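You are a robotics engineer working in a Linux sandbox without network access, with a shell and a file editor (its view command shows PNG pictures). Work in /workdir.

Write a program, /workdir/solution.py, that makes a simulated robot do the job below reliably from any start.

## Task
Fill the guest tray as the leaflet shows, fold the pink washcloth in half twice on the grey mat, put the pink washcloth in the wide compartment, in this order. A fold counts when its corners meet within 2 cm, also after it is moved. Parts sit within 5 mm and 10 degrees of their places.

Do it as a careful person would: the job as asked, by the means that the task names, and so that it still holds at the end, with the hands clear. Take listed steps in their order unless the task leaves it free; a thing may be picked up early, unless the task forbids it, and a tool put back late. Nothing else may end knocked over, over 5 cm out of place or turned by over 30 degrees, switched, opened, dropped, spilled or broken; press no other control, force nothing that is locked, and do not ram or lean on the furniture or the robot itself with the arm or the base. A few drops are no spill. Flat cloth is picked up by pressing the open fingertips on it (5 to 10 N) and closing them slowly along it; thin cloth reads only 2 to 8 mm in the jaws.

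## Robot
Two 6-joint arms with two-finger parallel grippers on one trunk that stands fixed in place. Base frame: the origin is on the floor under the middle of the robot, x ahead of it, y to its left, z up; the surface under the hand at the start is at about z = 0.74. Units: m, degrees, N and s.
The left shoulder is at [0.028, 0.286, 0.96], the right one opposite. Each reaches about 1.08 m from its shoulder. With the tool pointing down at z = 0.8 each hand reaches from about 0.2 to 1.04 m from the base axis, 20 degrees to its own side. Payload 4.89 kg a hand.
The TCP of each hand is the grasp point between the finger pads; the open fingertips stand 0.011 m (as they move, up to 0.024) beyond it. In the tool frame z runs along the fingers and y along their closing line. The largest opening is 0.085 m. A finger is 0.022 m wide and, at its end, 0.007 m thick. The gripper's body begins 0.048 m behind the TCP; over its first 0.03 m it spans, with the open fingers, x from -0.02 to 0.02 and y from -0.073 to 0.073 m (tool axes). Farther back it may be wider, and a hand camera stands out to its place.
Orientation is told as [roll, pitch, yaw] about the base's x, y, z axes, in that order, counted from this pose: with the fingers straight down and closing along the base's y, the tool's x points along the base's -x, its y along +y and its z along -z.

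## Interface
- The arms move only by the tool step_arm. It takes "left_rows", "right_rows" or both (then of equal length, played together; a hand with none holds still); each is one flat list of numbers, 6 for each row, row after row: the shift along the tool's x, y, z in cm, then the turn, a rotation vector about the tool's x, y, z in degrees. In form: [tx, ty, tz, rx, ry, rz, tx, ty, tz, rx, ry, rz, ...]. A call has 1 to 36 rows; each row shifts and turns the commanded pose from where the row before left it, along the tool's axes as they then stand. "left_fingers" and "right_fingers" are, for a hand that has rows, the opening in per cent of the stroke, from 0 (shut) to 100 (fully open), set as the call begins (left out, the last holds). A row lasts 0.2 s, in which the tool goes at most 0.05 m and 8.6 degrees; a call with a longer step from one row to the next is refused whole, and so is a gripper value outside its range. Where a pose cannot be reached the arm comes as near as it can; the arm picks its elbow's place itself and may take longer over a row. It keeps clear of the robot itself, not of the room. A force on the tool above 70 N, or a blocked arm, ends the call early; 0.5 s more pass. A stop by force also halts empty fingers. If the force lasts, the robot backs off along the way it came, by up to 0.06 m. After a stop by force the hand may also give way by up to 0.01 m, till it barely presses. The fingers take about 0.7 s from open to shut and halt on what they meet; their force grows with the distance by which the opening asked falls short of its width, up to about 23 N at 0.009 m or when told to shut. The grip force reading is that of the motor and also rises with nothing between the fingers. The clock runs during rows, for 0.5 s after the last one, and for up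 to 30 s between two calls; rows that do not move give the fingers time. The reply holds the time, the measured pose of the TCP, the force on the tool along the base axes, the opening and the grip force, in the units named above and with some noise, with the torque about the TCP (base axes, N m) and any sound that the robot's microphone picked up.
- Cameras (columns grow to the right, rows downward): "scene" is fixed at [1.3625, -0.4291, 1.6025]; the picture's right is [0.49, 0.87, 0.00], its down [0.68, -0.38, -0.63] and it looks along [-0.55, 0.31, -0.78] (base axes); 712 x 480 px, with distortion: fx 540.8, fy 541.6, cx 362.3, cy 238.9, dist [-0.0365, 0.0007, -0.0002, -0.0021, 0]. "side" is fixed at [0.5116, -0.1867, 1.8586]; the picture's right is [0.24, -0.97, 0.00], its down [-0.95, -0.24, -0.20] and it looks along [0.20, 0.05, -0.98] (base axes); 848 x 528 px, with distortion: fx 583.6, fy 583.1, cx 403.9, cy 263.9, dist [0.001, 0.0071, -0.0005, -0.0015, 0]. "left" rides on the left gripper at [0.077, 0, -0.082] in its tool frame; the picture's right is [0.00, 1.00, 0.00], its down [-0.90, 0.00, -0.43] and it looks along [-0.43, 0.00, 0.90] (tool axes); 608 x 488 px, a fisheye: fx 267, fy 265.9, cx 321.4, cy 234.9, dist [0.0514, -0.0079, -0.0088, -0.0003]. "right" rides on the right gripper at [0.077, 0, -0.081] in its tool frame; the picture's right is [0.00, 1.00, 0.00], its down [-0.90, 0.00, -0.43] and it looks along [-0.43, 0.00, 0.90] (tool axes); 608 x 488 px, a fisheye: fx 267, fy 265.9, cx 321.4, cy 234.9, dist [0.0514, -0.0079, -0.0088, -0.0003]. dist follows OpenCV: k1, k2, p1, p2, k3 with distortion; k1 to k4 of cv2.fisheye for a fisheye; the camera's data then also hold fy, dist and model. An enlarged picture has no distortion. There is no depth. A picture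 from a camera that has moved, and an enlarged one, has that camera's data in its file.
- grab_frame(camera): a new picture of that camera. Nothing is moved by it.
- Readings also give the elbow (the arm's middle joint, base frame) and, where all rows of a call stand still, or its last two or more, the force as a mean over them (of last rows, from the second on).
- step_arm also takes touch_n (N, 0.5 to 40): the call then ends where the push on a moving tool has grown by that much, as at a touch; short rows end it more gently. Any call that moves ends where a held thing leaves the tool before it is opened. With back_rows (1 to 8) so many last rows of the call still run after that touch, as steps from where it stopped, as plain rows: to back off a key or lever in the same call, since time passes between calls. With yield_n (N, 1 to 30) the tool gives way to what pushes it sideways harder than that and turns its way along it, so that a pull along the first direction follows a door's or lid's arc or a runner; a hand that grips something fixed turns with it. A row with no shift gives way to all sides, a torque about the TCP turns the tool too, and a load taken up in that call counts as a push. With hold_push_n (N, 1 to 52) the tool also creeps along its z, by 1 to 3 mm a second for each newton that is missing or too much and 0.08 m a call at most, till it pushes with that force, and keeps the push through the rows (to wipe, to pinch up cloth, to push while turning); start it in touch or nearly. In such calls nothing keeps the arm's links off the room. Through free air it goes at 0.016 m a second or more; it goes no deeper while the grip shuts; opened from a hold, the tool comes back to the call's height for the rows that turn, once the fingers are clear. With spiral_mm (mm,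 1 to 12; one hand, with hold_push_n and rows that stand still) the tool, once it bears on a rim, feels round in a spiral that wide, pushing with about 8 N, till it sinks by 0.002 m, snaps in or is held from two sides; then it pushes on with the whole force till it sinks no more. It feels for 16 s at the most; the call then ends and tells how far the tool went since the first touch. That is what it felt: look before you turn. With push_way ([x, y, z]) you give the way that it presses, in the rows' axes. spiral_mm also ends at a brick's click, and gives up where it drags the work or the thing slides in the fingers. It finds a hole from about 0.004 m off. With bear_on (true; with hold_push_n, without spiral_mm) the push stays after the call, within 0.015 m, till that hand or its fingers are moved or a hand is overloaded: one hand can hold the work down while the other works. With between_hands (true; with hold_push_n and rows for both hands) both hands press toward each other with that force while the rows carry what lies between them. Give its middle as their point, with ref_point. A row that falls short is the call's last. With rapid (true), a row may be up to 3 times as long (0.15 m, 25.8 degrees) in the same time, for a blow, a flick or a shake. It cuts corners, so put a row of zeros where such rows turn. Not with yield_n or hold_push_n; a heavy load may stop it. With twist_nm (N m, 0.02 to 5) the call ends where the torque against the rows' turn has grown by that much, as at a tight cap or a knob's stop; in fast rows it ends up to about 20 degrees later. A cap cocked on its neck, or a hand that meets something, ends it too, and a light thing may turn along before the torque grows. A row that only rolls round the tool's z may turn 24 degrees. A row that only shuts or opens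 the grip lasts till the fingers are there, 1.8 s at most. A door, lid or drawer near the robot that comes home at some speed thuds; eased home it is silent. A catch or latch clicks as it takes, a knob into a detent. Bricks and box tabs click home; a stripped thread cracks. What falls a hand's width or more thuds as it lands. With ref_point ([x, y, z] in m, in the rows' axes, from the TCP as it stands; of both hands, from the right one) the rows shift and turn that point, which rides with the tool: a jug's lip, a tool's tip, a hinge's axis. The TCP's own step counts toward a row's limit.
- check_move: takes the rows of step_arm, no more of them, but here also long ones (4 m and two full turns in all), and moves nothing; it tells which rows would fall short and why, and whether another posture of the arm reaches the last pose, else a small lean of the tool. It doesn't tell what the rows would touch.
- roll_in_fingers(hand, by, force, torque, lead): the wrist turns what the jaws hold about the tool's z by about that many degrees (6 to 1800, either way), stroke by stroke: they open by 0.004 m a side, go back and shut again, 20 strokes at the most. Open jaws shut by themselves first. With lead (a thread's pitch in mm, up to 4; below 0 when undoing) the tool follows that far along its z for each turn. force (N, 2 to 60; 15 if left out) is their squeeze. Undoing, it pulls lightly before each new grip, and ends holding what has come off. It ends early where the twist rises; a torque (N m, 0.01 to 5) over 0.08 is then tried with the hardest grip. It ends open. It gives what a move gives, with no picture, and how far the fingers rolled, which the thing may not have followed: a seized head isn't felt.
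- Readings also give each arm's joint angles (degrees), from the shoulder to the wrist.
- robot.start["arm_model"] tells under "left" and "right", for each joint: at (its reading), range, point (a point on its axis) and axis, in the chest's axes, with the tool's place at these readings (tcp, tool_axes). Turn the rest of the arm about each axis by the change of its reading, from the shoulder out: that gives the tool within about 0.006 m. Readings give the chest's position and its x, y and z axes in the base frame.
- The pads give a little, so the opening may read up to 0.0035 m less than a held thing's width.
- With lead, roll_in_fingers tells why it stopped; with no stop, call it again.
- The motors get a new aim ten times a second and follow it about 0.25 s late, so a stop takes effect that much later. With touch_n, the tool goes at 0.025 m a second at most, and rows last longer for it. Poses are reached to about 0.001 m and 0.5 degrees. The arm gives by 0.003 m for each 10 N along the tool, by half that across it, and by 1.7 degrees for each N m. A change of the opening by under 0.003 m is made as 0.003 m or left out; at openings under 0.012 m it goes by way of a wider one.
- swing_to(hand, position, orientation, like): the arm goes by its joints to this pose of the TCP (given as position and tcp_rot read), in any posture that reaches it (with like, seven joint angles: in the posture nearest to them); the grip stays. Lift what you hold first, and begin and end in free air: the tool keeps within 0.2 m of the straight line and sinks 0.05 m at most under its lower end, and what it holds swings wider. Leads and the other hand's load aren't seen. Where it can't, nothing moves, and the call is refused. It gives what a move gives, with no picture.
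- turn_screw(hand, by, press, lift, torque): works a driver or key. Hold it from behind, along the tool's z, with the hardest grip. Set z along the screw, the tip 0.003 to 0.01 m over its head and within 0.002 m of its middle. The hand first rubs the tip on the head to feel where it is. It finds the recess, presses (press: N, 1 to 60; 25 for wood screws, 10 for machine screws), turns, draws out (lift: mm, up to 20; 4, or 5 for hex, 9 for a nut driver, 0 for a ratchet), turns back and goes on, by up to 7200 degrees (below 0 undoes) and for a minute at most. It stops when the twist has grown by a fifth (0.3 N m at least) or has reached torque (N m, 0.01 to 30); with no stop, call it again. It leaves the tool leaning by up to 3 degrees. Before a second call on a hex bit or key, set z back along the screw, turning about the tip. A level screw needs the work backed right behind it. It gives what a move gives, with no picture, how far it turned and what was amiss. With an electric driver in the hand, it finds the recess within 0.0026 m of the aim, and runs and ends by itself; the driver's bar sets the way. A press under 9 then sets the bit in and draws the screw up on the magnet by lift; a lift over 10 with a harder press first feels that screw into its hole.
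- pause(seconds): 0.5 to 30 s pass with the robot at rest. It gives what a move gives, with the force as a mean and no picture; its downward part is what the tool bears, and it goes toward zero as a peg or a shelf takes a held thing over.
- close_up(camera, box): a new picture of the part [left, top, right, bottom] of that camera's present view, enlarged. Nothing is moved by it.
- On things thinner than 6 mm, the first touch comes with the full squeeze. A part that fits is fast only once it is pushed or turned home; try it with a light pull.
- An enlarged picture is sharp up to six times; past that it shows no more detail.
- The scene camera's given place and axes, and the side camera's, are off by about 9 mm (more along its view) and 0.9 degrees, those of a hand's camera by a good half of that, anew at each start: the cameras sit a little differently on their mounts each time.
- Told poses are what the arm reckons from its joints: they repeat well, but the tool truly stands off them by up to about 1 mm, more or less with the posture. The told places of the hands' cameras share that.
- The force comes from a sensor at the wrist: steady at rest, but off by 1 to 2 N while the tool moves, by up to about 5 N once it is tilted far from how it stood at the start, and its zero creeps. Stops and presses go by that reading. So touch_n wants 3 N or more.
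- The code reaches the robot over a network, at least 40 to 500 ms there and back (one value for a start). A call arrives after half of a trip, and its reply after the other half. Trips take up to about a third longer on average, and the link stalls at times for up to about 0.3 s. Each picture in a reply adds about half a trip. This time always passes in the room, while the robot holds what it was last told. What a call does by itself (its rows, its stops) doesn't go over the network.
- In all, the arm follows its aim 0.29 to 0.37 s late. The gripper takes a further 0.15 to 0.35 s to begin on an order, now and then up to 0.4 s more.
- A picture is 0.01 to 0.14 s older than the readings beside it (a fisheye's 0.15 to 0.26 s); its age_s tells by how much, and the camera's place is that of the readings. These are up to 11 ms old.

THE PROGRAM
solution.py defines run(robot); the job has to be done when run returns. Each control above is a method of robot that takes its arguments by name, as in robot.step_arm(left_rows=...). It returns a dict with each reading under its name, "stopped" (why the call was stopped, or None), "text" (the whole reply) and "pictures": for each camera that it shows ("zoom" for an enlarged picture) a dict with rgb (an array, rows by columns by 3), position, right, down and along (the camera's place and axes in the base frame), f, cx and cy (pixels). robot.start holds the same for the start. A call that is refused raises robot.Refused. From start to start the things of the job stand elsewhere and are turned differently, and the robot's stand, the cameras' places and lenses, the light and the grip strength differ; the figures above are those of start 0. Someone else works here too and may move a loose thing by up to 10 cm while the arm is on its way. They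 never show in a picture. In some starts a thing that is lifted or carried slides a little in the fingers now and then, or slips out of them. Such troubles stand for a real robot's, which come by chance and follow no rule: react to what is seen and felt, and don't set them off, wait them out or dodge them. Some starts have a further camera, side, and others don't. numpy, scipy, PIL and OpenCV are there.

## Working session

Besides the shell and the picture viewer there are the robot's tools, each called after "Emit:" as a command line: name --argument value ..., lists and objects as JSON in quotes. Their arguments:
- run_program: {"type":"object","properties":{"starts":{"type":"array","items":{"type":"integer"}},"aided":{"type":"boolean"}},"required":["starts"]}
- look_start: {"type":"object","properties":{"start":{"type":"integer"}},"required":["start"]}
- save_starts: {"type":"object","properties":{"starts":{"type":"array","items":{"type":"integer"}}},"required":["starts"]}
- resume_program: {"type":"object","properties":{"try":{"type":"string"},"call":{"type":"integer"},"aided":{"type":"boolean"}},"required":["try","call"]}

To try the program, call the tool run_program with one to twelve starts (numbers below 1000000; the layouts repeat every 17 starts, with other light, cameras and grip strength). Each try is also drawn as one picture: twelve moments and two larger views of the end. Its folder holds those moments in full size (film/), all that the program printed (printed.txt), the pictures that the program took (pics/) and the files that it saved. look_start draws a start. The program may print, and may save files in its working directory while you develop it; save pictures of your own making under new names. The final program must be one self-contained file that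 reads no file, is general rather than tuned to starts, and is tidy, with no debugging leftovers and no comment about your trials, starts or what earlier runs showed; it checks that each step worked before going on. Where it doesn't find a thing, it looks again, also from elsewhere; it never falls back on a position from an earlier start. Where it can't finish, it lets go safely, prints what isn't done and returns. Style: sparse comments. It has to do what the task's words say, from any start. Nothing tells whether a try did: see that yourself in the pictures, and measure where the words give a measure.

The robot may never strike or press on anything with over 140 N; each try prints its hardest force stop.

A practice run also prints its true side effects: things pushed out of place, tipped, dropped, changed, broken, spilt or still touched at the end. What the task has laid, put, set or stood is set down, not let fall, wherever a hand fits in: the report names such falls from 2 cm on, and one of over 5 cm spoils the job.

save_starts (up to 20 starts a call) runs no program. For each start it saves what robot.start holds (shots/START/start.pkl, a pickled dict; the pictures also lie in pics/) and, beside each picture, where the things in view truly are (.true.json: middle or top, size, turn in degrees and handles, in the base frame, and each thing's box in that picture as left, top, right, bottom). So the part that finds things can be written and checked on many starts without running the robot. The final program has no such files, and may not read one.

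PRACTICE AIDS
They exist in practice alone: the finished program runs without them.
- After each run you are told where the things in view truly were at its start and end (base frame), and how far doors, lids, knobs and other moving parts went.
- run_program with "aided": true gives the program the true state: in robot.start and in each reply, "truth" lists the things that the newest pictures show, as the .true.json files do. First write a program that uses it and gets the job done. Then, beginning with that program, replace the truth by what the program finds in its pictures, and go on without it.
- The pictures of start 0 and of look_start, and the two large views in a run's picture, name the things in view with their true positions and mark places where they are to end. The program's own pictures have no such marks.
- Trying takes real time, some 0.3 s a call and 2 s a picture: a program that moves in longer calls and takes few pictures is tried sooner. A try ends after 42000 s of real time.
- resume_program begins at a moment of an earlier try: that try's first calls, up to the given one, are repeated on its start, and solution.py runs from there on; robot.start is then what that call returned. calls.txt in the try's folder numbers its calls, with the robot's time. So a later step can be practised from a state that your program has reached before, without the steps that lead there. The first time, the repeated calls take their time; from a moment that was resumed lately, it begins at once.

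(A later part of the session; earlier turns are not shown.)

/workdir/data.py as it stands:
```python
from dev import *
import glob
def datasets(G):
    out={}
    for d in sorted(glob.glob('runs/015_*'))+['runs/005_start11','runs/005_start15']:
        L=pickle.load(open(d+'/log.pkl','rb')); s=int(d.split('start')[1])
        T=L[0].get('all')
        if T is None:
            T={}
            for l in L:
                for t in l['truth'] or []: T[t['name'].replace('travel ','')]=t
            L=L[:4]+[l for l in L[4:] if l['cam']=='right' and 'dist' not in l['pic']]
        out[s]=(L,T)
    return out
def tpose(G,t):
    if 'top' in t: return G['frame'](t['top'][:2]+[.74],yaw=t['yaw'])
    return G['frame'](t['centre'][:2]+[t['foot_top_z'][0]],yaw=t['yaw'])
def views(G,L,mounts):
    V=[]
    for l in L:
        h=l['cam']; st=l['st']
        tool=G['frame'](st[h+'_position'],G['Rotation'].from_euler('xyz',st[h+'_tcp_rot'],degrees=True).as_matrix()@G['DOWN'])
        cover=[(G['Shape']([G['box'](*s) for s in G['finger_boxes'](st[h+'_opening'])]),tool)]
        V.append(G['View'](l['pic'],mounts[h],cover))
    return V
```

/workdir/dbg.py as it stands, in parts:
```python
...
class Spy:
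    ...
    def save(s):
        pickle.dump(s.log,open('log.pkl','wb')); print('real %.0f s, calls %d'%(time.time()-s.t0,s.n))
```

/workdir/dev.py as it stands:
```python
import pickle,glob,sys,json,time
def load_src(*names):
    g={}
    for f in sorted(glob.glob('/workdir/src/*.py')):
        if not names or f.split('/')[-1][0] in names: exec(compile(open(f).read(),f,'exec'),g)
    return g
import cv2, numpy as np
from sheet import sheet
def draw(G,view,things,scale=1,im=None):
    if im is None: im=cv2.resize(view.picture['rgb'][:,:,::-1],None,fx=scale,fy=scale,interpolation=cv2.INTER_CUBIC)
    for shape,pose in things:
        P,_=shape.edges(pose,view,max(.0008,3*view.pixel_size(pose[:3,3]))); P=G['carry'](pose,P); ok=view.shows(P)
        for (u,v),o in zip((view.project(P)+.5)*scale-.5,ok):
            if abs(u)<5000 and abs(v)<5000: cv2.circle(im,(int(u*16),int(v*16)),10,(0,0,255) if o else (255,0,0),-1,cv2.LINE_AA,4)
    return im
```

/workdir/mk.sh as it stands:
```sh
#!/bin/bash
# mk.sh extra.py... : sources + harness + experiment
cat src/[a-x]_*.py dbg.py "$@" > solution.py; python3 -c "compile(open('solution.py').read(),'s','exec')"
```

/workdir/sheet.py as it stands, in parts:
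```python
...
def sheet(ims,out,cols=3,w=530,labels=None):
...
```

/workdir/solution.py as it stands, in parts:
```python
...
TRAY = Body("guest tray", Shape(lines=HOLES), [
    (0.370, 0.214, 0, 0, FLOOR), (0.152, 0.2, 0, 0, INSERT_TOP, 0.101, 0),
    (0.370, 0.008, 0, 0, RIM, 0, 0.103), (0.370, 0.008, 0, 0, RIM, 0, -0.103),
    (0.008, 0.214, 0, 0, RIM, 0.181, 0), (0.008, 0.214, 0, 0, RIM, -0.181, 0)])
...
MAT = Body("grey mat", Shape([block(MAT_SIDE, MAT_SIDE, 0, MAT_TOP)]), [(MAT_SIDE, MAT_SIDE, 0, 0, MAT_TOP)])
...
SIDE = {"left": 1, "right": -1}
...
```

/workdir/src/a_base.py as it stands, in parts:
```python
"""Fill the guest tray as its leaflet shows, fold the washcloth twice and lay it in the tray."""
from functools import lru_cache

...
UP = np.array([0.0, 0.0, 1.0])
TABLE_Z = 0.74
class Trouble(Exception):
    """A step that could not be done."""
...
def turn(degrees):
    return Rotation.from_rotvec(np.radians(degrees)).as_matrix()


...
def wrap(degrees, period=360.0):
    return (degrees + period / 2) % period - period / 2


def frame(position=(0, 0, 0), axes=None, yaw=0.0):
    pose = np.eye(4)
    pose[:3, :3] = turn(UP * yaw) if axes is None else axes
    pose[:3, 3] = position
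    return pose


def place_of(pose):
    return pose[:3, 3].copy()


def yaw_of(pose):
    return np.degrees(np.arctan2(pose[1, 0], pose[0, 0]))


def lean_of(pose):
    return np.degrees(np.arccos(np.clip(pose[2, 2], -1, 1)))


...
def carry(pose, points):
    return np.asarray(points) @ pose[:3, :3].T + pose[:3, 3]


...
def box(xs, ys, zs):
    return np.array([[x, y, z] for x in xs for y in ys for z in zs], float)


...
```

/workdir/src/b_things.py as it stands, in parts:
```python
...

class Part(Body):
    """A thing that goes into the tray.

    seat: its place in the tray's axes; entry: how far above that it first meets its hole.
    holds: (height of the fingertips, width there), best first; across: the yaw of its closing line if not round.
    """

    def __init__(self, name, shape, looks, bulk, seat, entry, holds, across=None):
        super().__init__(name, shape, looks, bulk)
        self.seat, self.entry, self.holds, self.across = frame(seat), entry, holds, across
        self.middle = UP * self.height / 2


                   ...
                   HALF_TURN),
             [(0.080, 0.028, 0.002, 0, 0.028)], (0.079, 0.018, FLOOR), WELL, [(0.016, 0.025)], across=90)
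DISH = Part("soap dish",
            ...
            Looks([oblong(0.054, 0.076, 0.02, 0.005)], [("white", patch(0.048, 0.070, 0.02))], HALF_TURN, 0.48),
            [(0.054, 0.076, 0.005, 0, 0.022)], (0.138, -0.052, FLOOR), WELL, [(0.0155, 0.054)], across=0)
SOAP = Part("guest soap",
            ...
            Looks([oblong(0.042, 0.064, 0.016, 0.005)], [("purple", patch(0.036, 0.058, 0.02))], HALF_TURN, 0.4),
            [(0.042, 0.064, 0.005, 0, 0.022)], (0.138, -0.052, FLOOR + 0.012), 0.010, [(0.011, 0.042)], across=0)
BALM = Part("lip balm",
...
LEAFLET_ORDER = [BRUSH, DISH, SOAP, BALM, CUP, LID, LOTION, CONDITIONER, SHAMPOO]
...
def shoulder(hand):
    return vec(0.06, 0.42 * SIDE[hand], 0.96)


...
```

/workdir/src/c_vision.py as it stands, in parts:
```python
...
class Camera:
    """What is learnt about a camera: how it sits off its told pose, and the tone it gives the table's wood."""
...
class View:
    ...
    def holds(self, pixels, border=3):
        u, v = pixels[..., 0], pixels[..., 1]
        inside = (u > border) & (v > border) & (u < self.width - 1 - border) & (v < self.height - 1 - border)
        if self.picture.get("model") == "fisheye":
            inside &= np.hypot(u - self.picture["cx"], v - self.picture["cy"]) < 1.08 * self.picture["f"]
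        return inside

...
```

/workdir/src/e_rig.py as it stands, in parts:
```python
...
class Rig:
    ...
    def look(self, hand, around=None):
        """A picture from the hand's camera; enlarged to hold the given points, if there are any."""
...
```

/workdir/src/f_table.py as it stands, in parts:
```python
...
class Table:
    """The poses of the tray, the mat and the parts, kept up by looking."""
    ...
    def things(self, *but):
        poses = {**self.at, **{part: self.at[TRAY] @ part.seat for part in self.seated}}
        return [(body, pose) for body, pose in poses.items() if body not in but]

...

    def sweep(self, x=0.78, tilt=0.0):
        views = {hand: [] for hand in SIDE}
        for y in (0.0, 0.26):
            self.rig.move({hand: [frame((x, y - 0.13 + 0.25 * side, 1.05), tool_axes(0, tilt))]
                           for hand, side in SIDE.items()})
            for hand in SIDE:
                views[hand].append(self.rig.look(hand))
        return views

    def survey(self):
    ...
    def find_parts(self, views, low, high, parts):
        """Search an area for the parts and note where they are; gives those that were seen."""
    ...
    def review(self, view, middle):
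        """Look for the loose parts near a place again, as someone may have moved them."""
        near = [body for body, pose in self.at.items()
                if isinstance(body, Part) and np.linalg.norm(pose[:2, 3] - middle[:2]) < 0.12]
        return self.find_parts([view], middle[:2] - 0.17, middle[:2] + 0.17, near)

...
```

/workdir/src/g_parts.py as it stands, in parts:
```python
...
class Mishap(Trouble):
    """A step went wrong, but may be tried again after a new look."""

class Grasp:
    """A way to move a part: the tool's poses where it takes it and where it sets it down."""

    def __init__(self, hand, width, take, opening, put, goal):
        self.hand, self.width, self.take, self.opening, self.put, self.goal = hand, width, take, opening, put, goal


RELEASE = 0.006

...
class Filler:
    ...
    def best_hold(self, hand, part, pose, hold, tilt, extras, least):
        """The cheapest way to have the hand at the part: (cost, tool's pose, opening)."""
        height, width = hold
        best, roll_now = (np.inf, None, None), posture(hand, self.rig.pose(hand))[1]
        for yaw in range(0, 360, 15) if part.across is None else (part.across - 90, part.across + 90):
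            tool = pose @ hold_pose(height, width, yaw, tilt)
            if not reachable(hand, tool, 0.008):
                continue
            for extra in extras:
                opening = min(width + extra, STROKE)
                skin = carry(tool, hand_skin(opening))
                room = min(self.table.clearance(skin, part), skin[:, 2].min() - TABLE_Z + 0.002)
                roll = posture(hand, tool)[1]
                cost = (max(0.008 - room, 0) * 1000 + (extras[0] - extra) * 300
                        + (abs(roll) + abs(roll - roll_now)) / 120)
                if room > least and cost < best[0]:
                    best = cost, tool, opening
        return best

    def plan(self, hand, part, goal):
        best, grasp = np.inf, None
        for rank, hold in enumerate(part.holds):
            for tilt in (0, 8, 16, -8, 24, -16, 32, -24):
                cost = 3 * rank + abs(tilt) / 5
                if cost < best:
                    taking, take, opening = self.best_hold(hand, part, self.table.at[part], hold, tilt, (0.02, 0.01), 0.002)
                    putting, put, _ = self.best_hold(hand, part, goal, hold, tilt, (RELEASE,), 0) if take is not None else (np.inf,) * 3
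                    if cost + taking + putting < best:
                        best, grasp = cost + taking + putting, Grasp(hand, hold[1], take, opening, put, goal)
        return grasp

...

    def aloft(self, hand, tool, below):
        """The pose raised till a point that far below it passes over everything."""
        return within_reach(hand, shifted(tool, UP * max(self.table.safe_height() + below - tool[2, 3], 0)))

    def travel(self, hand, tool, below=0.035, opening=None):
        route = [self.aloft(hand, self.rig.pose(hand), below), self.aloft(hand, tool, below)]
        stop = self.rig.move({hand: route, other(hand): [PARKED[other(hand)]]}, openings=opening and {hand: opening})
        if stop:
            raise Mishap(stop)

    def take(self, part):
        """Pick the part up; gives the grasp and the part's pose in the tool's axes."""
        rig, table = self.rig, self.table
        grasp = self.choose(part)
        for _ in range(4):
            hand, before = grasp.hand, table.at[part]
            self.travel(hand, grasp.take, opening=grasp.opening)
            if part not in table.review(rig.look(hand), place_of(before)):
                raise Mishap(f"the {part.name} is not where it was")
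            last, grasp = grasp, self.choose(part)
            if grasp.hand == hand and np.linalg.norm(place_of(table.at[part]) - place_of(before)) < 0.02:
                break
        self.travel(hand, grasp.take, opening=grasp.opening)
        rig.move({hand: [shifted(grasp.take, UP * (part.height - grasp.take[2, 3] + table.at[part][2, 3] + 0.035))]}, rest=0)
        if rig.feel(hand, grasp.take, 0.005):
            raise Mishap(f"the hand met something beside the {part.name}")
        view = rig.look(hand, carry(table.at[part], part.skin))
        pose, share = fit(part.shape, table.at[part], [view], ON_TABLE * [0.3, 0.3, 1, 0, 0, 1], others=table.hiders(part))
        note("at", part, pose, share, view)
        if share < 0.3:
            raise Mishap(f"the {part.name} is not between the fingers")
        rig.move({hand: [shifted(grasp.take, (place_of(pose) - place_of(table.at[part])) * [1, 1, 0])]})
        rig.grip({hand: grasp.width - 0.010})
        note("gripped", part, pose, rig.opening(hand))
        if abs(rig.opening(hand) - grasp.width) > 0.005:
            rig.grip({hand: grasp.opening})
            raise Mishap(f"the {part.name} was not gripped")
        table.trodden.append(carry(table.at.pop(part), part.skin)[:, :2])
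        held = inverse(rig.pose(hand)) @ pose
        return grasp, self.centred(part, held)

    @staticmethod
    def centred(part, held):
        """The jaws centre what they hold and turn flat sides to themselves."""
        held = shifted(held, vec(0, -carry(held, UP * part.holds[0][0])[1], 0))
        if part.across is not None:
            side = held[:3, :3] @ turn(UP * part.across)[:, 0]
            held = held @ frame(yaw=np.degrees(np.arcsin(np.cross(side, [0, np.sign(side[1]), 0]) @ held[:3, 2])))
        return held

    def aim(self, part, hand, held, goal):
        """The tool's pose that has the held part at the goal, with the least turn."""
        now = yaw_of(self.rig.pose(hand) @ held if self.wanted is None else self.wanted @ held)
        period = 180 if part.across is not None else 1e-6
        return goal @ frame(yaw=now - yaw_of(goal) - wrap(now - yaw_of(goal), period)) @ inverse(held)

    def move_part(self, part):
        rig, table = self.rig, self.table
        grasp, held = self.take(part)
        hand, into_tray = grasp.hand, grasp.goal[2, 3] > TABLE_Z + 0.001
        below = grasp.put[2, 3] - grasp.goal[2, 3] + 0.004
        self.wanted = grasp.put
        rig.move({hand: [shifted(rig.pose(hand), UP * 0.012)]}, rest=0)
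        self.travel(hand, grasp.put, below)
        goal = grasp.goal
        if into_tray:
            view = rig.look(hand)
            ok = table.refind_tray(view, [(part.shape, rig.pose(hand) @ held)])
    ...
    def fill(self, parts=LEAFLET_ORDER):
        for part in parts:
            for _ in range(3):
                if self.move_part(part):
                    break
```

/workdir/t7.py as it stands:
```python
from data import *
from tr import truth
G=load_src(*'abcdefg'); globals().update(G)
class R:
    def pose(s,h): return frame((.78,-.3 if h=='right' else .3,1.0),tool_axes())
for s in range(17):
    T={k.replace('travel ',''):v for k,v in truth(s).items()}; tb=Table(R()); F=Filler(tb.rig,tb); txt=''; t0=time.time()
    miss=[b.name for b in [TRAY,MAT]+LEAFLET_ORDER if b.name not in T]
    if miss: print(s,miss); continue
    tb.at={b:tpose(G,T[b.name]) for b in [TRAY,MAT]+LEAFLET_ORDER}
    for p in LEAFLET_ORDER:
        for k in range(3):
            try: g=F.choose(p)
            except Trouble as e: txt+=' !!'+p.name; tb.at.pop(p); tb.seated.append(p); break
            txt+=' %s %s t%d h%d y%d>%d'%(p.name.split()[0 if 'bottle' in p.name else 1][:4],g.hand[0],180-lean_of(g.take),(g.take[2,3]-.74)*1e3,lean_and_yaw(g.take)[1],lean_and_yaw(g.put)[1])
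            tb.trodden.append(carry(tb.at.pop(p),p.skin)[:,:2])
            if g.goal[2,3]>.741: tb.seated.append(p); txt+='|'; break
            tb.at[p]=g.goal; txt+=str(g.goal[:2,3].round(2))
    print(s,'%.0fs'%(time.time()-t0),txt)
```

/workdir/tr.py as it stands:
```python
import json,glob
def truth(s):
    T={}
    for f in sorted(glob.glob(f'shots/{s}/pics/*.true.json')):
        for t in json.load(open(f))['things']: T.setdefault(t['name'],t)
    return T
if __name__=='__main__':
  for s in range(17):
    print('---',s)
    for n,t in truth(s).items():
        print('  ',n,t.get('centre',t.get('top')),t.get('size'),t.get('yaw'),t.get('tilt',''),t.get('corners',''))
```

```bash
cd /workdir && python3 - <<'E'
import re
p='src/b_things.py'; s=open(p).read()
s=s.replace('''    holds: (height of the fingertips, width there), best first; across: the yaw of its closing line if not round.
    """

    def __init__(self, name, shape, looks, bulk, seat, entry, holds, across=None):
        super().__init__(name, shape, looks, bulk)
        self.seat, self.entry, self.holds, self.across = frame(seat), entry, holds, across
        self.middle = UP * self.height / 2
''','''    holds: best first.
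    """

    def __init__(self, name, shape, looks, bulk, seat, entry, holds):
        super().__init__(name, shape, looks, bulk)
        self.seat, self.entry, self.holds = frame(seat), entry, [Hold(*hold) for hold in holds]
        self.round = self.holds[0].across is None
        self.middle = UP * self.height / 2
''')
s=s.replace('''class Part(Body):''','''# The fingertips' height on a part, its width there, and the yaw of the closing line unless it is round.
Hold = namedtuple("Hold", "height width across", defaults=[None])


class Part(Body):''')
s=s.replace("[(0.016, 0.025)], across=90)","[(0.016, 0.025, 90)])")
s=s.replace("[(0.0155, 0.054)], across=0)","[(0.0155, 0.054, 0), (0.008, 0.076, 90)])")
s=s.replace("0.010, [(0.011, 0.042)], across=0)","0.010,\n            [(0.011, 0.042, 0), (0.006, 0.064, 90)])")
open(p,'w').write(s)
p='src/a_base.py'; s=open(p).read()
s=s.replace("from functools","from collections import namedtuple\nfrom functools")
open(p,'w').write(s)
p='src/g_parts.py'; s=open(p).read()
s=s.replace('''    def __init__(self, hand, width, take, opening, put, goal):
        self.hand, self.width, self.take, self.opening, self.put, self.goal = hand, width, take, opening, put, goal
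''','''    def __init__(self, hand, hold, take, opening, put, goal):
        self.hand, self.hold, self.take, self.opening, self.put, self.goal = hand, hold, take, opening, put, goal
        self.width = hold.width
''')
s=s.replace("height, width = hold\n","height, width, across = hold\n")
s=s.replace("if part.across is None else (part.across - 90, part.across + 90)","if across is None else (across - 90, across + 90)")
s=s.replace("Grasp(hand, hold[1], take","Grasp(hand, hold, take")
s=s.replace("for tilt in (0, 8, 16, -8, 24, -16, 32, -24):","for tilt in (0, 8, 16, -8, 24, -16):")
s=s.replace("self.centred(part, held)\n","self.centred(grasp.hold, held)\n")
s=s.replace("def centred(part, held):","def centred(hold, held):")
s=s.replace("UP * part.holds[0][0])","UP * hold.height)")
s=s.replace('''        if part.across is not None:
            side = held[:3, :3] @ turn(UP * part.across)[:, 0]''','''        if hold.across is not None:
            side = held[:3, :3] @ turn(UP * hold.across)[:, 0]''')
s=s.replace("period = 180 if part.across is not None else 1e-6","period = 1e-6 if part.round else 180")
open(p,'w').write(s)
E
cat >> dbg.py <<'E'
SPY=[None]
def note(tag,body,pose,value,extra=None):
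    spy=SPY[0]; t=spy.truth.get(body.name); txt=''
    if t and isinstance(extra,View) and 'centre' in t:
        mid=carry(pose,UP*t['size'][2]/2); e=(mid-np.array(t['centre']))*1e3
        txt='err %4.1f %4.1f %4.1f'%tuple(e)
        if not getattr(body,'round',False): txt+=' yaw %.1f'%wrap(yaw_of(pose)-t['yaw'],180)
        txt+=' lean %.1f/%s z %s'%(lean_of(pose),t['tilt'],t['foot_top_z'][0])
    if isinstance(extra,View):
        l=spy.log[-1]; l['tag']+=' '+tag; l.setdefault('over',[]).append((body.name,pose)); l['mount']=extra.camera.mount.copy(); l['wood']=extra.camera.wood
    print('[%d] t%.0f %s %s %.3f %s %s'%(spy.n,spy.st['t'],body.name.split()[0 if 'bottle' in body.name else 1][:5],tag,value,txt,extra[-160:] if isinstance(extra,str) else ''))
E
cat > f1.py <<'E'

def run(robot):
    spy=SPY[0]=Spy(robot); rig=Rig(spy); table=Table(rig)
    try:
        table.survey(); print('survey',spy.n,spy.st['t'],[b.name for b in LEAFLET_ORDER if b not in table.at])
        Filler(rig,table).fill()
    except Trouble as e: print('TROUBLE',e)
    finally: spy.save()
E
sed -i 's/lean_and_yaw(g.put)\[1\])/lean_and_yaw(g.put)[1])/' t7.py; python3 t7.py | cut -c1-150; ./mk.sh f1.py
```

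```text
0 0s  brus r t0 h40 y1>-85| dish l t0 h22 y-89>-89[ 0.68 -0.17] dish l t0 h22 y-89>-89[ 0.68 -0.17] dish l t0 h22 y-89>-89[ 0.68 -0.17] soap r t0 h33 
1 0s  brus r t0 h40 y-15>88| dish r t0 h35 y-23>-2| soap r t0 h33 y-6>-2| balm r t0 h56 y58>-2| cup r t0 h68 y30>-2| lid r t0 h37 y-18>-2| loti r t8 h
2 0s  brus r t0 h40 y8>-91| dish r t0 h35 y72>-1| soap r t0 h33 y-3>-1| balm r t8 h57 y54>-15| cup r t0 h68 y45>-1| lid r t0 h37 y-17>-1| loti r t8 h6
3 0s  brus r t0 h40 y-8>-85| dish r t0 h35 y77>4| soap r t0 h33 y22>4| balm r t0 h56 y24>-10| cup r t0 h68 y17>4| lid r t0 h37 y-17>4| loti r t8 h61 y
4 0s  brus r t0 h40 y61>-84| dish l t0 h22 y-89>-89[ 0.71 -0.1 ] dish r t0 h35 y0>5| soap r t0 h33 y18>5| balm r t0 h56 y21>-8| cup r t0 h68 y25>5| li
5 0s  brus r t0 h40 y-14>84| dish r t0 h35 y23>-5| soap r t0 h33 y-17>-5| balm r t0 h56 y32>-5| cup r t0 h68 y23>9| lid r t0 h37 y-12>9| loti r t15 h6
6 0s  brus r t0 h40 y-76>90| dish r t0 h35 y21>0| soap r t0 h33 y72>0| balm r t16 h58 y20>0| cup r t0 h68 y29>0| lid r t0 h37 y8>0| loti r t8 h61 y38>
7 0s  brus r t0 h40 y86>-85| dish l t0 h22 y-97>-97[ 0.7  -0.11] dish r t23 h38 y173>4| soap r t0 h33 y-16>4| balm r t8 h57 y34>-10| cup r t0 h68 y22>
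8 1s  brus r t0 h40 y-7>88| dish r t0 h35 y24>-2| soap r t0 h33 y18>-2| balm l t0 h56 y8>-22[ 0.74 -0.03] balm r t0 h56 y23>-2| cup r t0 h68 y26>-2| l
9 0s  brus r t0 h40 y29>-81| dish r t15 h38 y0>8| soap r t0 h33 y-28>8| balm r t0 h56 y-9>-5| cup r t0 h68 y12>-5| lid r t0 h37 y-21>-5| loti r t8 h61
10 0s  brus r t8 h41 y6>88| dish r t0 h35 y104>-1| soap r t0 h33 y19>-1| balm r t15 h58 y42>12| cup r t8 h69 y18>-2| lid r t0 h37 y-3>-2| loti r t0 h5
11 0s  brus r t0 h40 y-12>-88| dish r t0 h35 y-35>1| soap r t0 h33 y26>1| balm l t0 h56 y2>-26[ 0.71 -0.16] balm r t0 h56 y18>-12| cup r t0 h68 y11>1|
12 0s  brus r t0 h40 y-94>87| dish r t15 h38 y-5>-2| soap r t15 h35 y-11>-2| balm r t0 h56 y37>11| cup r t8 h69 y18>11| lid r t7 h38 y-17>11| loti r t
13 0s  brus r t0 h40 y-2>86| dish r t15 h38 y0>-3| soap r t15 h35 y-26>-3| balm r t0 h56 y37>10| cup r t23 h71 y49>10| lid r t7 h38 y-10>10| loti r t0
14 0s  brus r t0 h40 y49>-85| dish r t16 h38 y2>4| soap r t0 h33 y-18>4| balm r t8 h57 y41>-10| cup r t0 h68 y22>4| lid r t0 h37 y-14>4| loti l t0 h59
15 0s  brus r t0 h40 y99>72| dish r t23 h38 y75>-17| soap r t24 h35 y-178>-17| balm r t23 h58 y36>12| cup r t15 h70 y23>-3| lid r t15 h39 y-13>-3| lot
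16 0s  brus r t0 h40 y62>89| dish r t0 h35 y82>-1| soap r t0 h33 y-13>-1| balm r t0 h56 y-3>-1| cup r t0 h68 y19>14| lid r t0 h37 y-1>14| loti r t15 h
```

```bash
cd /workdir && python3 - <<'E'
p='src/g_parts.py'; s=open(p).read()
a=s.index("    def plan(self"); b=s.index("    def aloft")
s=s[:a]+'''    def plan(self, hand, part, start, goal, steepest=24):
        best, grasp = np.inf, None
        for rank, hold in enumerate(part.holds):
            for tilt in (0, 8, 16, -8, 24, -16):
                cost = 3 * rank + abs(tilt) / 5
                if cost >= best or tilt > steepest:
                    continue
                taking, take, opening = self.best_hold(hand, part, start, hold, tilt, (0.02, 0.01), 0.002)
                if cost + taking < best:
                    putting, put, _ = self.best_hold(hand, part, goal, hold, tilt, (RELEASE,), 0)
                    if cost + taking + putting < best:
                        best, grasp = cost + taking + putting, Grasp(part, hand, hold, take, opening, put, goal)
        return grasp

    def straight_in(self, part, start):
        return self.plan("right", part, start, self.table.at[TRAY] @ part.seat)

    def put_aside(self, part, good):
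        """A grasp that takes the part to a free spot on the table that is good for what comes next."""
        start = self.table.at[part]
        for spot in self.table.free_spots(part):
            for yaw in [yaw_of(start)] + [yaw_of(self.table.at[TRAY])] * (not part.round):
                goal = frame(spot, yaw=yaw)
                for hand in ("right", "left") if good(goal) else ():
                    grasp = self.plan(hand, part, start, goal)
                    if grasp:
                        return grasp
        return None

    def choose(self, part):
        """Straight into the tray; else by way of a free spot; else a neighbour has to make room first."""
        start = self.table.at[part]
        grasp = self.straight_in(part, start) or self.put_aside(part, lambda spot: self.straight_in(part, spot))
        for neighbour in self.table.loose_near(place_of(start), 0.12):
            if grasp is None and neighbour is not part:
                grasp = self.put_aside(neighbour, lambda spot: np.linalg.norm((spot - start)[:2, 3]) > 0.13)
        if grasp is None:
            raise Trouble(f"no way was found to take the {part.name}")
        return grasp

'''+s[b:]
a=s.index("class Grasp:"); b=s.index("RELEASE =")
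s=s[:a]+'''# A way to move a part to a goal: the tool's poses where it takes it and where it puts it down.
Grasp = namedtuple("Grasp", "part hand hold take opening put goal")
'''+s[b:]
s=s.replace("grasp.width","grasp.hold.width")
s=s.replace('''            hand, before = grasp.hand, table.at[part]
            self.travel(hand, grasp.take, opening=grasp.opening)
            if part not in table.review(rig.look(hand), place_of(before)):
                raise Mishap(f"the {part.name} is not where it was")
            last, grasp = grasp, self.choose(part)
            if grasp.hand == hand and np.linalg.norm(place_of(table.at[part]) - place_of(before)) < 0.02:
                break
''','''            last, before = grasp, place_of(table.at[grasp.part])
            self.travel(last.hand, last.take, opening=last.opening)
            view = rig.look(last.hand)
            if last.part not in table.review(view, before):
                raise Mishap(f"the {last.part.name} is not where it was")
            note("review", last.part, table.at[last.part], np.linalg.norm(place_of(table.at[last.part]) - before), view)
            grasp = self.choose(part)
            if grasp[:2] == last[:2] and np.linalg.norm(place_of(table.at[grasp.part]) - before) < 0.02:
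                break
        part, hand = grasp[:2]
''')
s=s.replace('''        grasp, held = self.take(part)
        hand, into_tray = grasp.hand, grasp''','''        grasp, held = self.take(part)
        part, hand, into_tray = grasp.part, grasp.hand, grasp''')
open(p,'w').write(s)
p='src/f_table.py'; s=open(p).read()
s=s.replace('''    def sweep(self''','''    def loose_near(self, place, distance):
        gaps = {body: np.linalg.norm(pose[:2, 3] - place[:2]) for body, pose in self.at.items() if isinstance(body, Part)}
        return sorted((part for part in gaps if gaps[part] < distance), key=gaps.get)

    def free_spots(self, part):
        """Roomy places for the part, nearest first; they lie among the things, and so on the table."""
        corners = [carry(pose, body.skin)[:, :2] for body, pose in self.things()] + self.trodden
        planes = ConvexHull(np.vstack(corners)).equations
        spots = box(np.arange(0.6, 0.86, 0.015), np.arange(-0.55, 0.4, 0.015), [TABLE_Z])
        spots = spots[(spots[:, :2] @ planes[:, :2].T + planes[:, 2]).max(axis=1) < -0.02]
        room = np.min([body.gaps(pose, spots) for body, pose in self.things(part)], axis=0)
        room -= np.linalg.norm(part.skin[:, :2], axis=1).max()
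        cost = 0.1 * np.linalg.norm(spots - place_of(self.at[part]), axis=1) - np.minimum(room, 0.04)
        chosen = []
        for k in np.argsort(cost):
            if room[k] > 0.004 and all(np.linalg.norm(spots[k] - spot) > 0.025 for spot in chosen):
                chosen.append(spots[k])
        return chosen[:40]

    def sweep(self''')
s=s.replace('''        near = [body for body, pose in self.at.items()
                if isinstance(body, Part) and np.linalg.norm(pose[:2, 3] - middle[:2]) < 0.12]
        return self.find_parts([view], middle[:2] - 0.17, middle[:2] + 0.17, near)''','''        return self.find_parts([view], middle[:2] - 0.17, middle[:2] + 0.17, self.loose_near(middle, 0.12))''')
open(p,'w').write(s)
p='t7.py'; s=open(p).read()
s=s.replace("txt+=' %s %s t%d","q=p; p=g.part; txt+=' %s %s t%d").replace("tb.at[p]=g.goal; txt+=str(g.goal[:2,3].round(2))","tb.at[p]=g.goal; txt+=str(g.goal[:2,3].round(2)); p=q")
open(p,'w').write(s)
E
python3 t7.py | grep -E '\[|!!'; ./mk.sh f1.py
```

```text
0 0s  brus r t0 h40 y1>-85| dish r t0 h22 y90>-89[ 0.66 -0.35] dish r t0 h35 y0>4| soap r t0 h33 y-6>4| balm r t0 h56 y39>-10| cup r t0 h68 y23>4| lid r t0 h37 y-20>4| loti r t0 h59 y37>-10| cond r t0 h59 y27>-55| sham r t0 h59 y23>-55|
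3 0s  brus r t0 h40 y-8>-85| dish r t0 h35 y77>4| soap r t0 h33 y22>4| balm r t0 h56 y24>-10| cup r t0 h68 y17>4| lid r t0 h37 y-17>4| loti r t8 h61 y38>-10| cond r t8 h61 y25>-40| sham l t0 h59 y9>-6[0.68 0.26] sham r t8 h61 y39>-40|
4 0s  brus r t0 h40 y61>-84| dish r t0 h22 y90>-89[ 0.69 -0.29] dish r t0 h35 y0>5| soap r t0 h33 y18>5| balm r t0 h56 y21>-8| cup r t0 h68 y25>5| lid r t0 h37 y-7>5| loti r t7 h61 y46>-8| cond r t8 h61 y35>-39| sham r t8 h61 y31>-39|
7 0s  brus r t0 h40 y86>-85| dish r t0 h22 y83>83[ 0.68 -0.31] dish r t0 h35 y-7>4| soap r t0 h33 y-16>4| balm r t8 h57 y34>-10| cup r t0 h68 y22>4| lid r t0 h37 y-6>4| loti r t0 h59 y20>-10| cond r t23 h62 y46>-55| sham r t0 h59 y32>-55|
8 1s  brus r t0 h40 y-7>88| dish r t0 h35 y24>-2| soap r t0 h33 y18>-2| balm l t0 h56 y8>-7[0.69 0.29] balm r t15 h58 y38>-2| cup r t0 h68 y26>-2| lid r t0 h37 y-16>-2| loti r t8 h61 y32>-2| cond r t15 h61 y41>-62| sham r t15 h61 y37>-46|
11 0s  brus r t0 h40 y-12>-88| dish r t0 h35 y-35>1| soap r t0 h33 y26>1| balm l t0 h56 y2>-11[0.68 0.22] balm r t0 h56 y32>-12| cup r t0 h68 y11>1| lid r t0 h37 y-4>1| loti r t8 h61 y18>-12| cond r t8 h61 y36>-42| sham r t8 h61 y24>-42|
14 0s  brus r t0 h40 y49>-85| dish r t16 h38 y2>4| soap r t0 h33 y-18>4| balm r t8 h57 y41>-10| cup r t0 h68 y22>4| lid r t0 h37 y-14>4| loti l t0 h59 y14>14[0.64 0.4 ] loti r t23 h62 y44>-10| cond r t8 h61 y26>-40| sham r t8 h61 y45>-40|
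15 1s  brus r t0 h40 y99>72| dish r t23 h38 y75>-17| soap r t24 h35 y-178>-17| balm r t23 h58 y36>12| cup r t15 h70 y23>-3| lid r t15 h39 y-13>-3| loti r t0 h59 y29>12| cond r t0 h59 y21>41| sham l t0 h59 y9>9[0.72 0.32] sham r t23 h62 y39>41|
```

```bash
cd /workdir && python3 - <<'E'
p='src/f_table.py'; s=open(p).read()
s=s.replace('''< -0.02]
        room''','''< -0.02]
        spots = spots[np.linalg.norm((spots - shoulder("right"))[:, :2], axis=1) < 0.86]
        room''')
open(p,'w').write(s)
E
python3 t7.py | grep -E '\[|!!' | grep -oE '^[0-9]+ |[a-z]+ [lr] t[-0-9]+ h[0-9]+ y[-0-9>]+\[[^]]*\] [a-z]+ . t[0-9]+'; ./mk.sh f1.py
```

```text
0 
dish r t0 h22 y90>-89[ 0.66 -0.35] dish r t0
3 
sham l t0 h59 y9>-6[0.68 0.17] sham r t8
4 
dish r t0 h22 y90>-89[ 0.69 -0.29] dish r t0
7 
dish r t0 h22 y83>83[ 0.68 -0.31] dish r t0
8 
balm l t0 h56 y8>-7[0.63 0.19] balm r t0
11 
balm l t0 h56 y2>-11[0.66 0.19] balm r t0
14 
loti l t0 h59 y14>-15[0.68 0.16] loti r t8
15 
sham l t0 h59 y9>-6[0.7  0.14] sham r t0
```

Emit:
run_program --starts '[34]' --aided true

```text
start 34: the program ran to its end; ended at 363 s after 195 calls; force stops 0; side effects: none; picture: runs/016_start34/film.png
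truly, at the start (base frame, m): guest tray middle [0.858, -0.238, 0.754], turned -85.0 degrees; travel shampoo bottle middle [0.651, -0.009, 0.781], turned -52.0 degrees; travel conditioner bottle middle [0.677, 0.077, 0.781], turned -32.0 degrees; travel lotion bottle middle [0.656, 0.23, 0.781], turned 52.0 degrees; nail brush middle [0.667, -0.343, 0.754], turned 1.0 degrees; lip balm middle [0.647, 0.177, 0.768], turned 144.0 degrees; rinsing cup middle [0.676, -0.083, 0.778], turned -66.0 degrees; soap dish middle [0.657, -0.162, 0.751], turned -89.0 degrees; guest soap middle [0.679, -0.251, 0.751], turned -96.0 degrees; cup lid middle [0.762, -0.518, 0.753], turned -50.0 degrees; pink washcloth middle [0.881, 0.135, 0.746], its own corners [[0.737, 0.261, 0.746], [0.753, 0.001, 0.746], [1.015, 0.013, 0.746], [1.0, 0.273, 0.746]], 100% lying open; grey mat top [0.885, 0.145, 0.743], turned -90.0 degrees; wide compartment top [0.852, -0.162, 0.746], turned -85.0 degrees
truly, at the end (base frame, m): guest tray middle [0.857, -0.238, 0.754], turned -85.0 degrees; travel shampoo bottle middle [0.932, -0.286, 0.787], turned -106.0 degrees; travel conditioner bottle middle [0.935, -0.334, 0.787], turned -117.0 degrees; travel lotion bottle middle [0.939, -0.381, 0.787], turned -3.0 degrees; nail brush middle [0.881, -0.315, 0.76], turned -86.0 degrees; lip balm middle [0.887, -0.387, 0.774], turned 104.0 degrees; rinsing cup middle [0.81, -0.305, 0.784], turned -92.0 degrees; soap dish middle [0.816, -0.379, 0.757], turned -86.0 degrees; guest soap middle [0.816, -0.38, 0.769], turned -85.0 degrees; cup lid middle [0.81, -0.305, 0.828], turned -31.0 degrees; pink washcloth middle [0.881, 0.135, 0.746], its own corners [[0.737, 0.261, 0.746], [0.753, 0.001, 0.746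], [1.015, 0.013, 0.746], [1.0, 0.273, 0.746]], 100% lying open; grey mat top [0.885, 0.145, 0.743], turned -90.0 degrees; wide compartment top [0.851, -0.162, 0.746], turned -85.0 degrees; leaflet middle [1.159, -0.202, 0.873], turned -89.0 degrees
 0.74 
[131] t244 lid gripped 0.017  
[134] t249 tray tray 1.000 err  0.2  0.2 -1.3 yaw -0.2 lean 0.0/0 z 0.74 
[136] t252 lid held 0.000  
[136] t252 lid held fit 0.773 err -1.0 -0.1 -0.7 lean 0.4/0 z 0.826 
[136] t252 tray tray fit 0.966 err -1.3  0.3 -0.8 yaw -0.2 lean 0.0/0 z 0.74 
[138] t256 lid down -0.001  
[141] t260 lid seated 0.788 err -0.9  0.5 -0.9 lean 0.3/0 z 0.814 
[143] t265 lotio review 0.000 err -0.9 -1.0  0.0 lean 0.0/0 z 0.74 
[147] t272 lotio at 0.880 err -1.3 -0.6  0.9 lean 0.0/0 z 0.74 
[149] t275 lotio gripped 0.030  
[152] t282 tray tray 1.000 err  0.2  0.2 -1.3 yaw -0.2 lean 0.0/0 z 0.74 
[154] t285 lotio held 0.000  
[154] t285 lotio held fit 0.813 err -2.3  0.2  1.5 lean 0.5/1 z 0.764 
[154] t285 tray tray fit 0.929 err -1.1  0.0 -1.1 yaw -0.3 lean 0.0/0 z 0.74 
   [156] stopped: stopped in row 14 (right hand): the force on the tool changed by as much as was asked; the commanded pose now lies on the row's line, as far along as the tool got
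[156] t290 lotio down 0.002  
[159] t294 lotio seated 0.847 err -1.6  0.7  2.9 lean 0.6/0 z 0.746 
[161] t299 condi review 0.000 err -1.2 -0.1  0.0 lean 0.0/0 z 0.74 
[165] t306 condi at 0.846 err -2.1 -0.1  1.2 lean 0.0/0 z 0.74 
[167] t310 condi gripped 0.030  
[170] t316 tray tray 1.000 err  0.2  0.2 -1.3 yaw -0.2 lean 0.0/0 z 0.74 
[172] t319 condi held 0.000  
[172] t319 condi held fit 0.823 err -0.8  1.2  1.2 lean 0.5/0 z 0.764 
[172] t319 tray tray fit 0.974 err -0.9 -0.2 -0.7 yaw -0.3 lean 0.0/0 z 0.74 
   [174] stopped: stopped in row 14 (right hand): the force on the tool changed by as much as was asked; the commanded pose now lies on the row's line, as far along as the tool got
[174] t325 condi down 0.002  
[177] t330 condi seated 0.823 err -1.3  1.5  2.8 lean 0.5/0 z 0.746 
[179] t334 shamp review 0.001 err -1.3 -0.6  0.1 lean 0.0/0 z 0.74 
[183] t341 shamp at 0.858 err -1.7  0.1  1.2 lean 0.0/0 z 0.74 
[185] t344 shamp gripped 0.030  
[188] t350 tray tray 1.000 err  0.2  0.2 -1.3 yaw -0.2 lean 0.0/0 z 0.74 
[190] t353 shamp held 0.000  
[190] t353 shamp held fit 0.802 err -1.6  1.4  0.5 lean 0.6/0 z 0.764 
[190] t353 tray tray fit 1.000 err -0.7 -0.0 -1.1 yaw -0.3 lean 0.0/0 z 0.74 
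   [192] stopped: stopped in row 14 (right hand): the force on the tool changed by as much as was asked; the commanded pose now lies on the row's line, as far along as the tool got
[192] t358 shamp down 0.002  
[195] t362 shamp seated 0.850 err -1.7  1.5  3.2 lean 0.5/0 z 0.746 
real 1139 s, calls 195
```

```bash
cd /workdir; cat runs/016_start34/printed.txt | cut -c1-130 | grep -v 'held 0.000' | head -70
```

```text
survey 18 35.9 []
[20] t44 brush review 0.005 err  3.4 -0.1 -0.0 yaw -0.4 lean 0.0/0 z 0.74 
[24] t50 brush at 0.721 err  3.3  0.2 -0.4 yaw -0.2 lean 0.0/0 z 0.74 
[26] t54 brush gripped 0.023  
[29] t60 tray tray 1.000 err -0.8  0.2 -1.3 yaw -0.2 lean 0.0/0 z 0.74 
[31] t63 brush held fit 0.610 err -0.1 -2.3  0.4 yaw 0.1 lean 0.7/0 z 0.766 
[31] t63 tray tray fit 1.000 err -0.9 -0.1 -0.5 yaw -0.2 lean 0.0/0 z 0.74 
   [33] stopped: stopped in row 4 (right hand): the force on the tool changed by as much as was asked; the commanded pose now lies
[33] t66 brush down 0.015  
   [34] stopped: stopped in row 3 (right hand): it sank and bears again, or is held from two sides; the commanded pose is now the 
[34] t74 brush spiral 0.002   [0.0, 1.0, 0.0], [0.0, 0.0, 1.0]]
stopped in row 3 (right hand): it sank and bears again, or is held from two sides; the commanded pose is now the measured one
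[37] t78 brush seated 0.579 err  0.6 -1.0  0.2 yaw 0.7 lean 3.9/0 z 0.746 
[39] t82 dish review 0.001 err -1.3  0.5 -0.1 yaw -0.1 lean 0.0/0 z 0.74 
[43] t88 dish at 0.785 err -1.1 -0.2 -0.5 yaw 0.1 lean 0.0/0 z 0.74 
[45] t92 dish gripped 0.076  
[49] t102 dish down -0.001  
[53] t110 dish review 0.002 err -1.4  0.1  0.0 yaw 0.2 lean 0.0/0 z 0.74 
[57] t116 dish at 0.731 err -0.9 -0.0 -0.8 yaw 0.3 lean 0.0/0 z 0.74 
[59] t120 dish gripped 0.054  
[62] t124 tray tray 1.000 err  0.2  0.2 -1.3 yaw -0.2 lean 0.0/0 z 0.74 
[64] t127 dish held fit 0.626 err -0.5 -0.5 -0.8 yaw 0.1 lean 0.5/0 z 0.765 
[64] t127 tray tray fit 0.747 err -0.8  0.5 -1.0 yaw -0.4 lean 0.0/0 z 0.74 
   [66] stopped: stopped in row 14 (right hand): the force on the tool changed by as much as was asked; the commanded pose now lie
[66] t133 dish down 0.001  
[69] t137 dish seated 0.680 err -0.7 -0.2  0.1 yaw 0.6 lean 0.6/0 z 0.746 
[71] t140 soap review 0.000 err -1.1 -0.2 -0.0 yaw -0.1 lean 0.0/0 z 0.74 
[75] t146 soap at 0.990 err -0.2  0.1 -1.0 yaw 0.6 lean 0.0/0 z 0.74 
[77] t149 soap gripped 0.042  
[80] t154 tray tray 1.000 err  0.2  0.2 -1.3 yaw -0.2 lean 0.0/0 z 0.74 
[82] t157 soap held fit 0.958 err -0.4 -0.0 -0.9 yaw 0.1 lean 0.2/0 z 0.773 
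[82] t157 tray tray fit 0.971 err -0.7  0.5 -1.2 yaw -0.4 lean 0.0/0 z 0.74 
[84] t162 soap down -0.000  
[87] t166 soap seated 0.966 err -1.4  0.0 -0.0 yaw -0.3 lean 0.2/0 z 0.758 
[89] t171 balm review 0.001 err -0.4 -1.4  0.1 lean 0.0/0 z 0.74 
[93] t177 balm at 1.000 err -0.8 -0.8  0.0 lean 0.0/0 z 0.74 
[95] t181 balm gripped 0.017  
[98] t187 tray tray 1.000 err  0.2  0.2 -1.3 yaw -0.2 lean 0.0/0 z 0.74 
[100] t190 balm held fit 0.972 err -0.9  0.0 -0.6 lean 0.6/0 z 0.765 
[100] t190 tray tray fit 0.981 err -1.0  0.4 -1.0 yaw -0.3 lean 0.0/0 z 0.74 
   [102] stopped: stopped in row 14 (right hand): the force on the tool changed by as much as was asked; the commanded pose now li
[102] t196 balm down 0.001  
[105] t200 balm seated 0.734 err -0.7  0.2  0.4 lean 0.4/0 z 0.746 
[107] t204 cup review 0.001 err -1.6 -1.5 -0.7 lean 0.0/0 z 0.74 
[111] t211 cup at 0.650 err -0.6 -0.6 -0.7 lean 0.0/0 z 0.74 
[113] t214 cup gripped 0.054  
[116] t219 tray tray 1.000 err  0.2  0.2 -1.3 yaw -0.2 lean 0.0/0 z 0.74 
[118] t222 cup held fit 0.680 err  0.1 -0.1 -1.4 lean 0.4/0 z 0.765 
[118] t222 tray tray fit 0.964 err -0.5  0.3 -1.2 yaw -0.4 lean 0.0/0 z 0.74 
   [120] stopped: stopped in row 14 (right hand): the force on the tool changed by as much as was asked; the commanded pose now li
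[120] t228 cup down 0.001  
[123] t232 cup seated 0.661 err  0.0  0.5 -2.5 lean 0.4/0 z 0.746 
[125] t235 lid review 0.000 err -0.7  0.5  0.5 lean 0.0/0 z 0.74 
[129] t241 lid at 0.844 err -0.1  0.3 -0.3 lean 0.0/0 z 0.74 
[131] t244 lid gripped 0.017  
[134] t249 tray tray 1.000 err  0.2  0.2 -1.3 yaw -0.2 lean 0.0/0 z 0.74 
[136] t252 lid held fit 0.773 err -1.0 -0.1 -0.7 lean 0.4/0 z 0.826 
[136] t252 tray tray fit 0.966 err -1.3  0.3 -0.8 yaw -0.2 lean 0.0/0 z 0.74 
[138] t256 lid down -0.001  
[141] t260 lid seated 0.788 err -0.9  0.5 -0.9 lean 0.3/0 z 0.814 
[143] t265 lotio review 0.000 err -0.9 -1.0  0.0 lean 0.0/0 z 0.74 
[147] t272 lotio at 0.880 err -1.3 -0.6  0.9 lean 0.0/0 z 0.74 
[149] t275 lotio gripped 0.030  
[152] t282 tray tray 1.000 err  0.2  0.2 -1.3 yaw -0.2 lean 0.0/0 z 0.74 
[154] t285 lotio held fit 0.813 err -2.3  0.2  1.5 lean 0.5/1 z 0.764 
[154] t285 tray tray fit 0.929 err -1.1  0.0 -1.1 yaw -0.3 lean 0.0/0 z 0.74 
   [156] stopped: stopped in row 14 (right hand): the force on the tool changed by as much as was asked; the commanded pose now li
[156] t290 lotio down 0.002  
[159] t294 lotio seated 0.847 err -1.6  0.7  2.9 lean 0.6/0 z 0.746 
[161] t299 condi review 0.000 err -1.2 -0.1  0.0 lean 0.0/0 z 0.74 
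```

View /workdir/runs/016_start34/film.png

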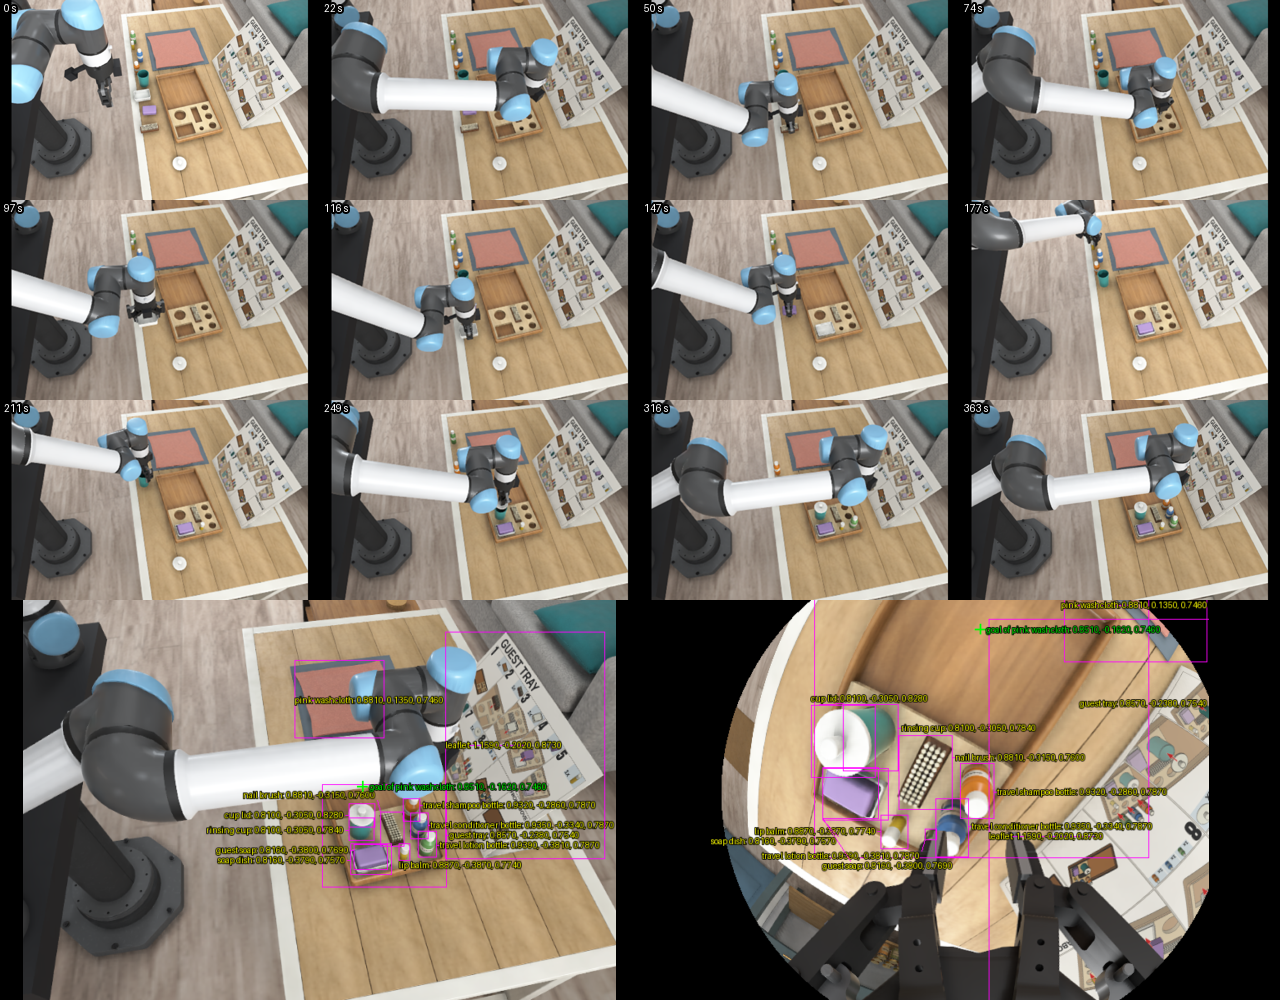

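```bash
cd /workdir && cat > ov.py <<'E'
# ov.py rundir "idx expr" cols w : overlay noted poses
from data import *
G=load_src(*'abcde'); globals().update(G)
def load(d):
    L=pickle.load(open(d+'/log.pkl','rb')); return L
def view_of(l):
    c=Camera(); c.mount=l.get('mount',np.zeros(6)).copy(); c.wood=l.get('wood',np.zeros(3))
    return views(G,[l],{l['cam']:c})[0] if l['cam'] in SIDE else View(l['pic'],c)
BY={b.name:b for b in [TRAY,MAT]+LEAFLET_ORDER}
if __name__=='__main__':
    L=load(sys.argv[1])
    if len(sys.argv)<3:
        print(' | '.join('%d %s'%(i,l['tag']+' '+(l['over'][0][0].split()[-1] if 'over' in l else '')) for i,l in enumerate(L))); sys.exit()
    idx=eval(sys.argv[2])
    ims=[draw(G,view_of(L[i]),[(BY[n].shape,p) for n,p in L[i].get('over',[]) if n in BY],1 if L[i]['pic']['rgb'].shape[1]>700 else 2) for i in idx]
    sheet(ims,'v/s.png',int(sys.argv[3]),int(sys.argv[4]),[str(i)+L[i]['tag'] for i in idx])
E
python3 ov.py runs/016_start34; python3 ov.py runs/016_start34 "[11,13,14]" 3 600
```

```text
0   | 1   | 2   | 3   | 4   | 5   | 6   | 7   | 8   | 9   | 10  review brush | 11  at brush | 12  tray tray | 13  held fit tray fit brush | 14  seated brush | 15  review dish | 16  at dish | 17  review dish | 18  at dish | 19  tray tray | 20  held fit tray fit dish | 21  seated dish | 22  review soap | 23  at soap | 24  tray tray | 25  held fit tray fit soap | 26  seated soap | 27  review balm | 28  at balm | 29  tray tray | 30  held fit tray fit balm | 31  seated balm | 32  review cup | 33  at cup | 34  tray tray | 35  held fit tray fit cup | 36  seated cup | 37  review lid | 38  at lid | 39  tray tray | 40  held fit tray fit lid | 41  seated lid | 42  review bottle | 43  at bottle | 44  tray tray | 45  held fit tray fit bottle | 46  seated bottle |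 47  review bottle | 48  at bottle | 49  tray tray | 50  held fit tray fit bottle | 51  seated bottle | 52  review bottle | 53  at bottle | 54  tray tray | 55  held fit tray fit bottle | 56  seated bottle
```

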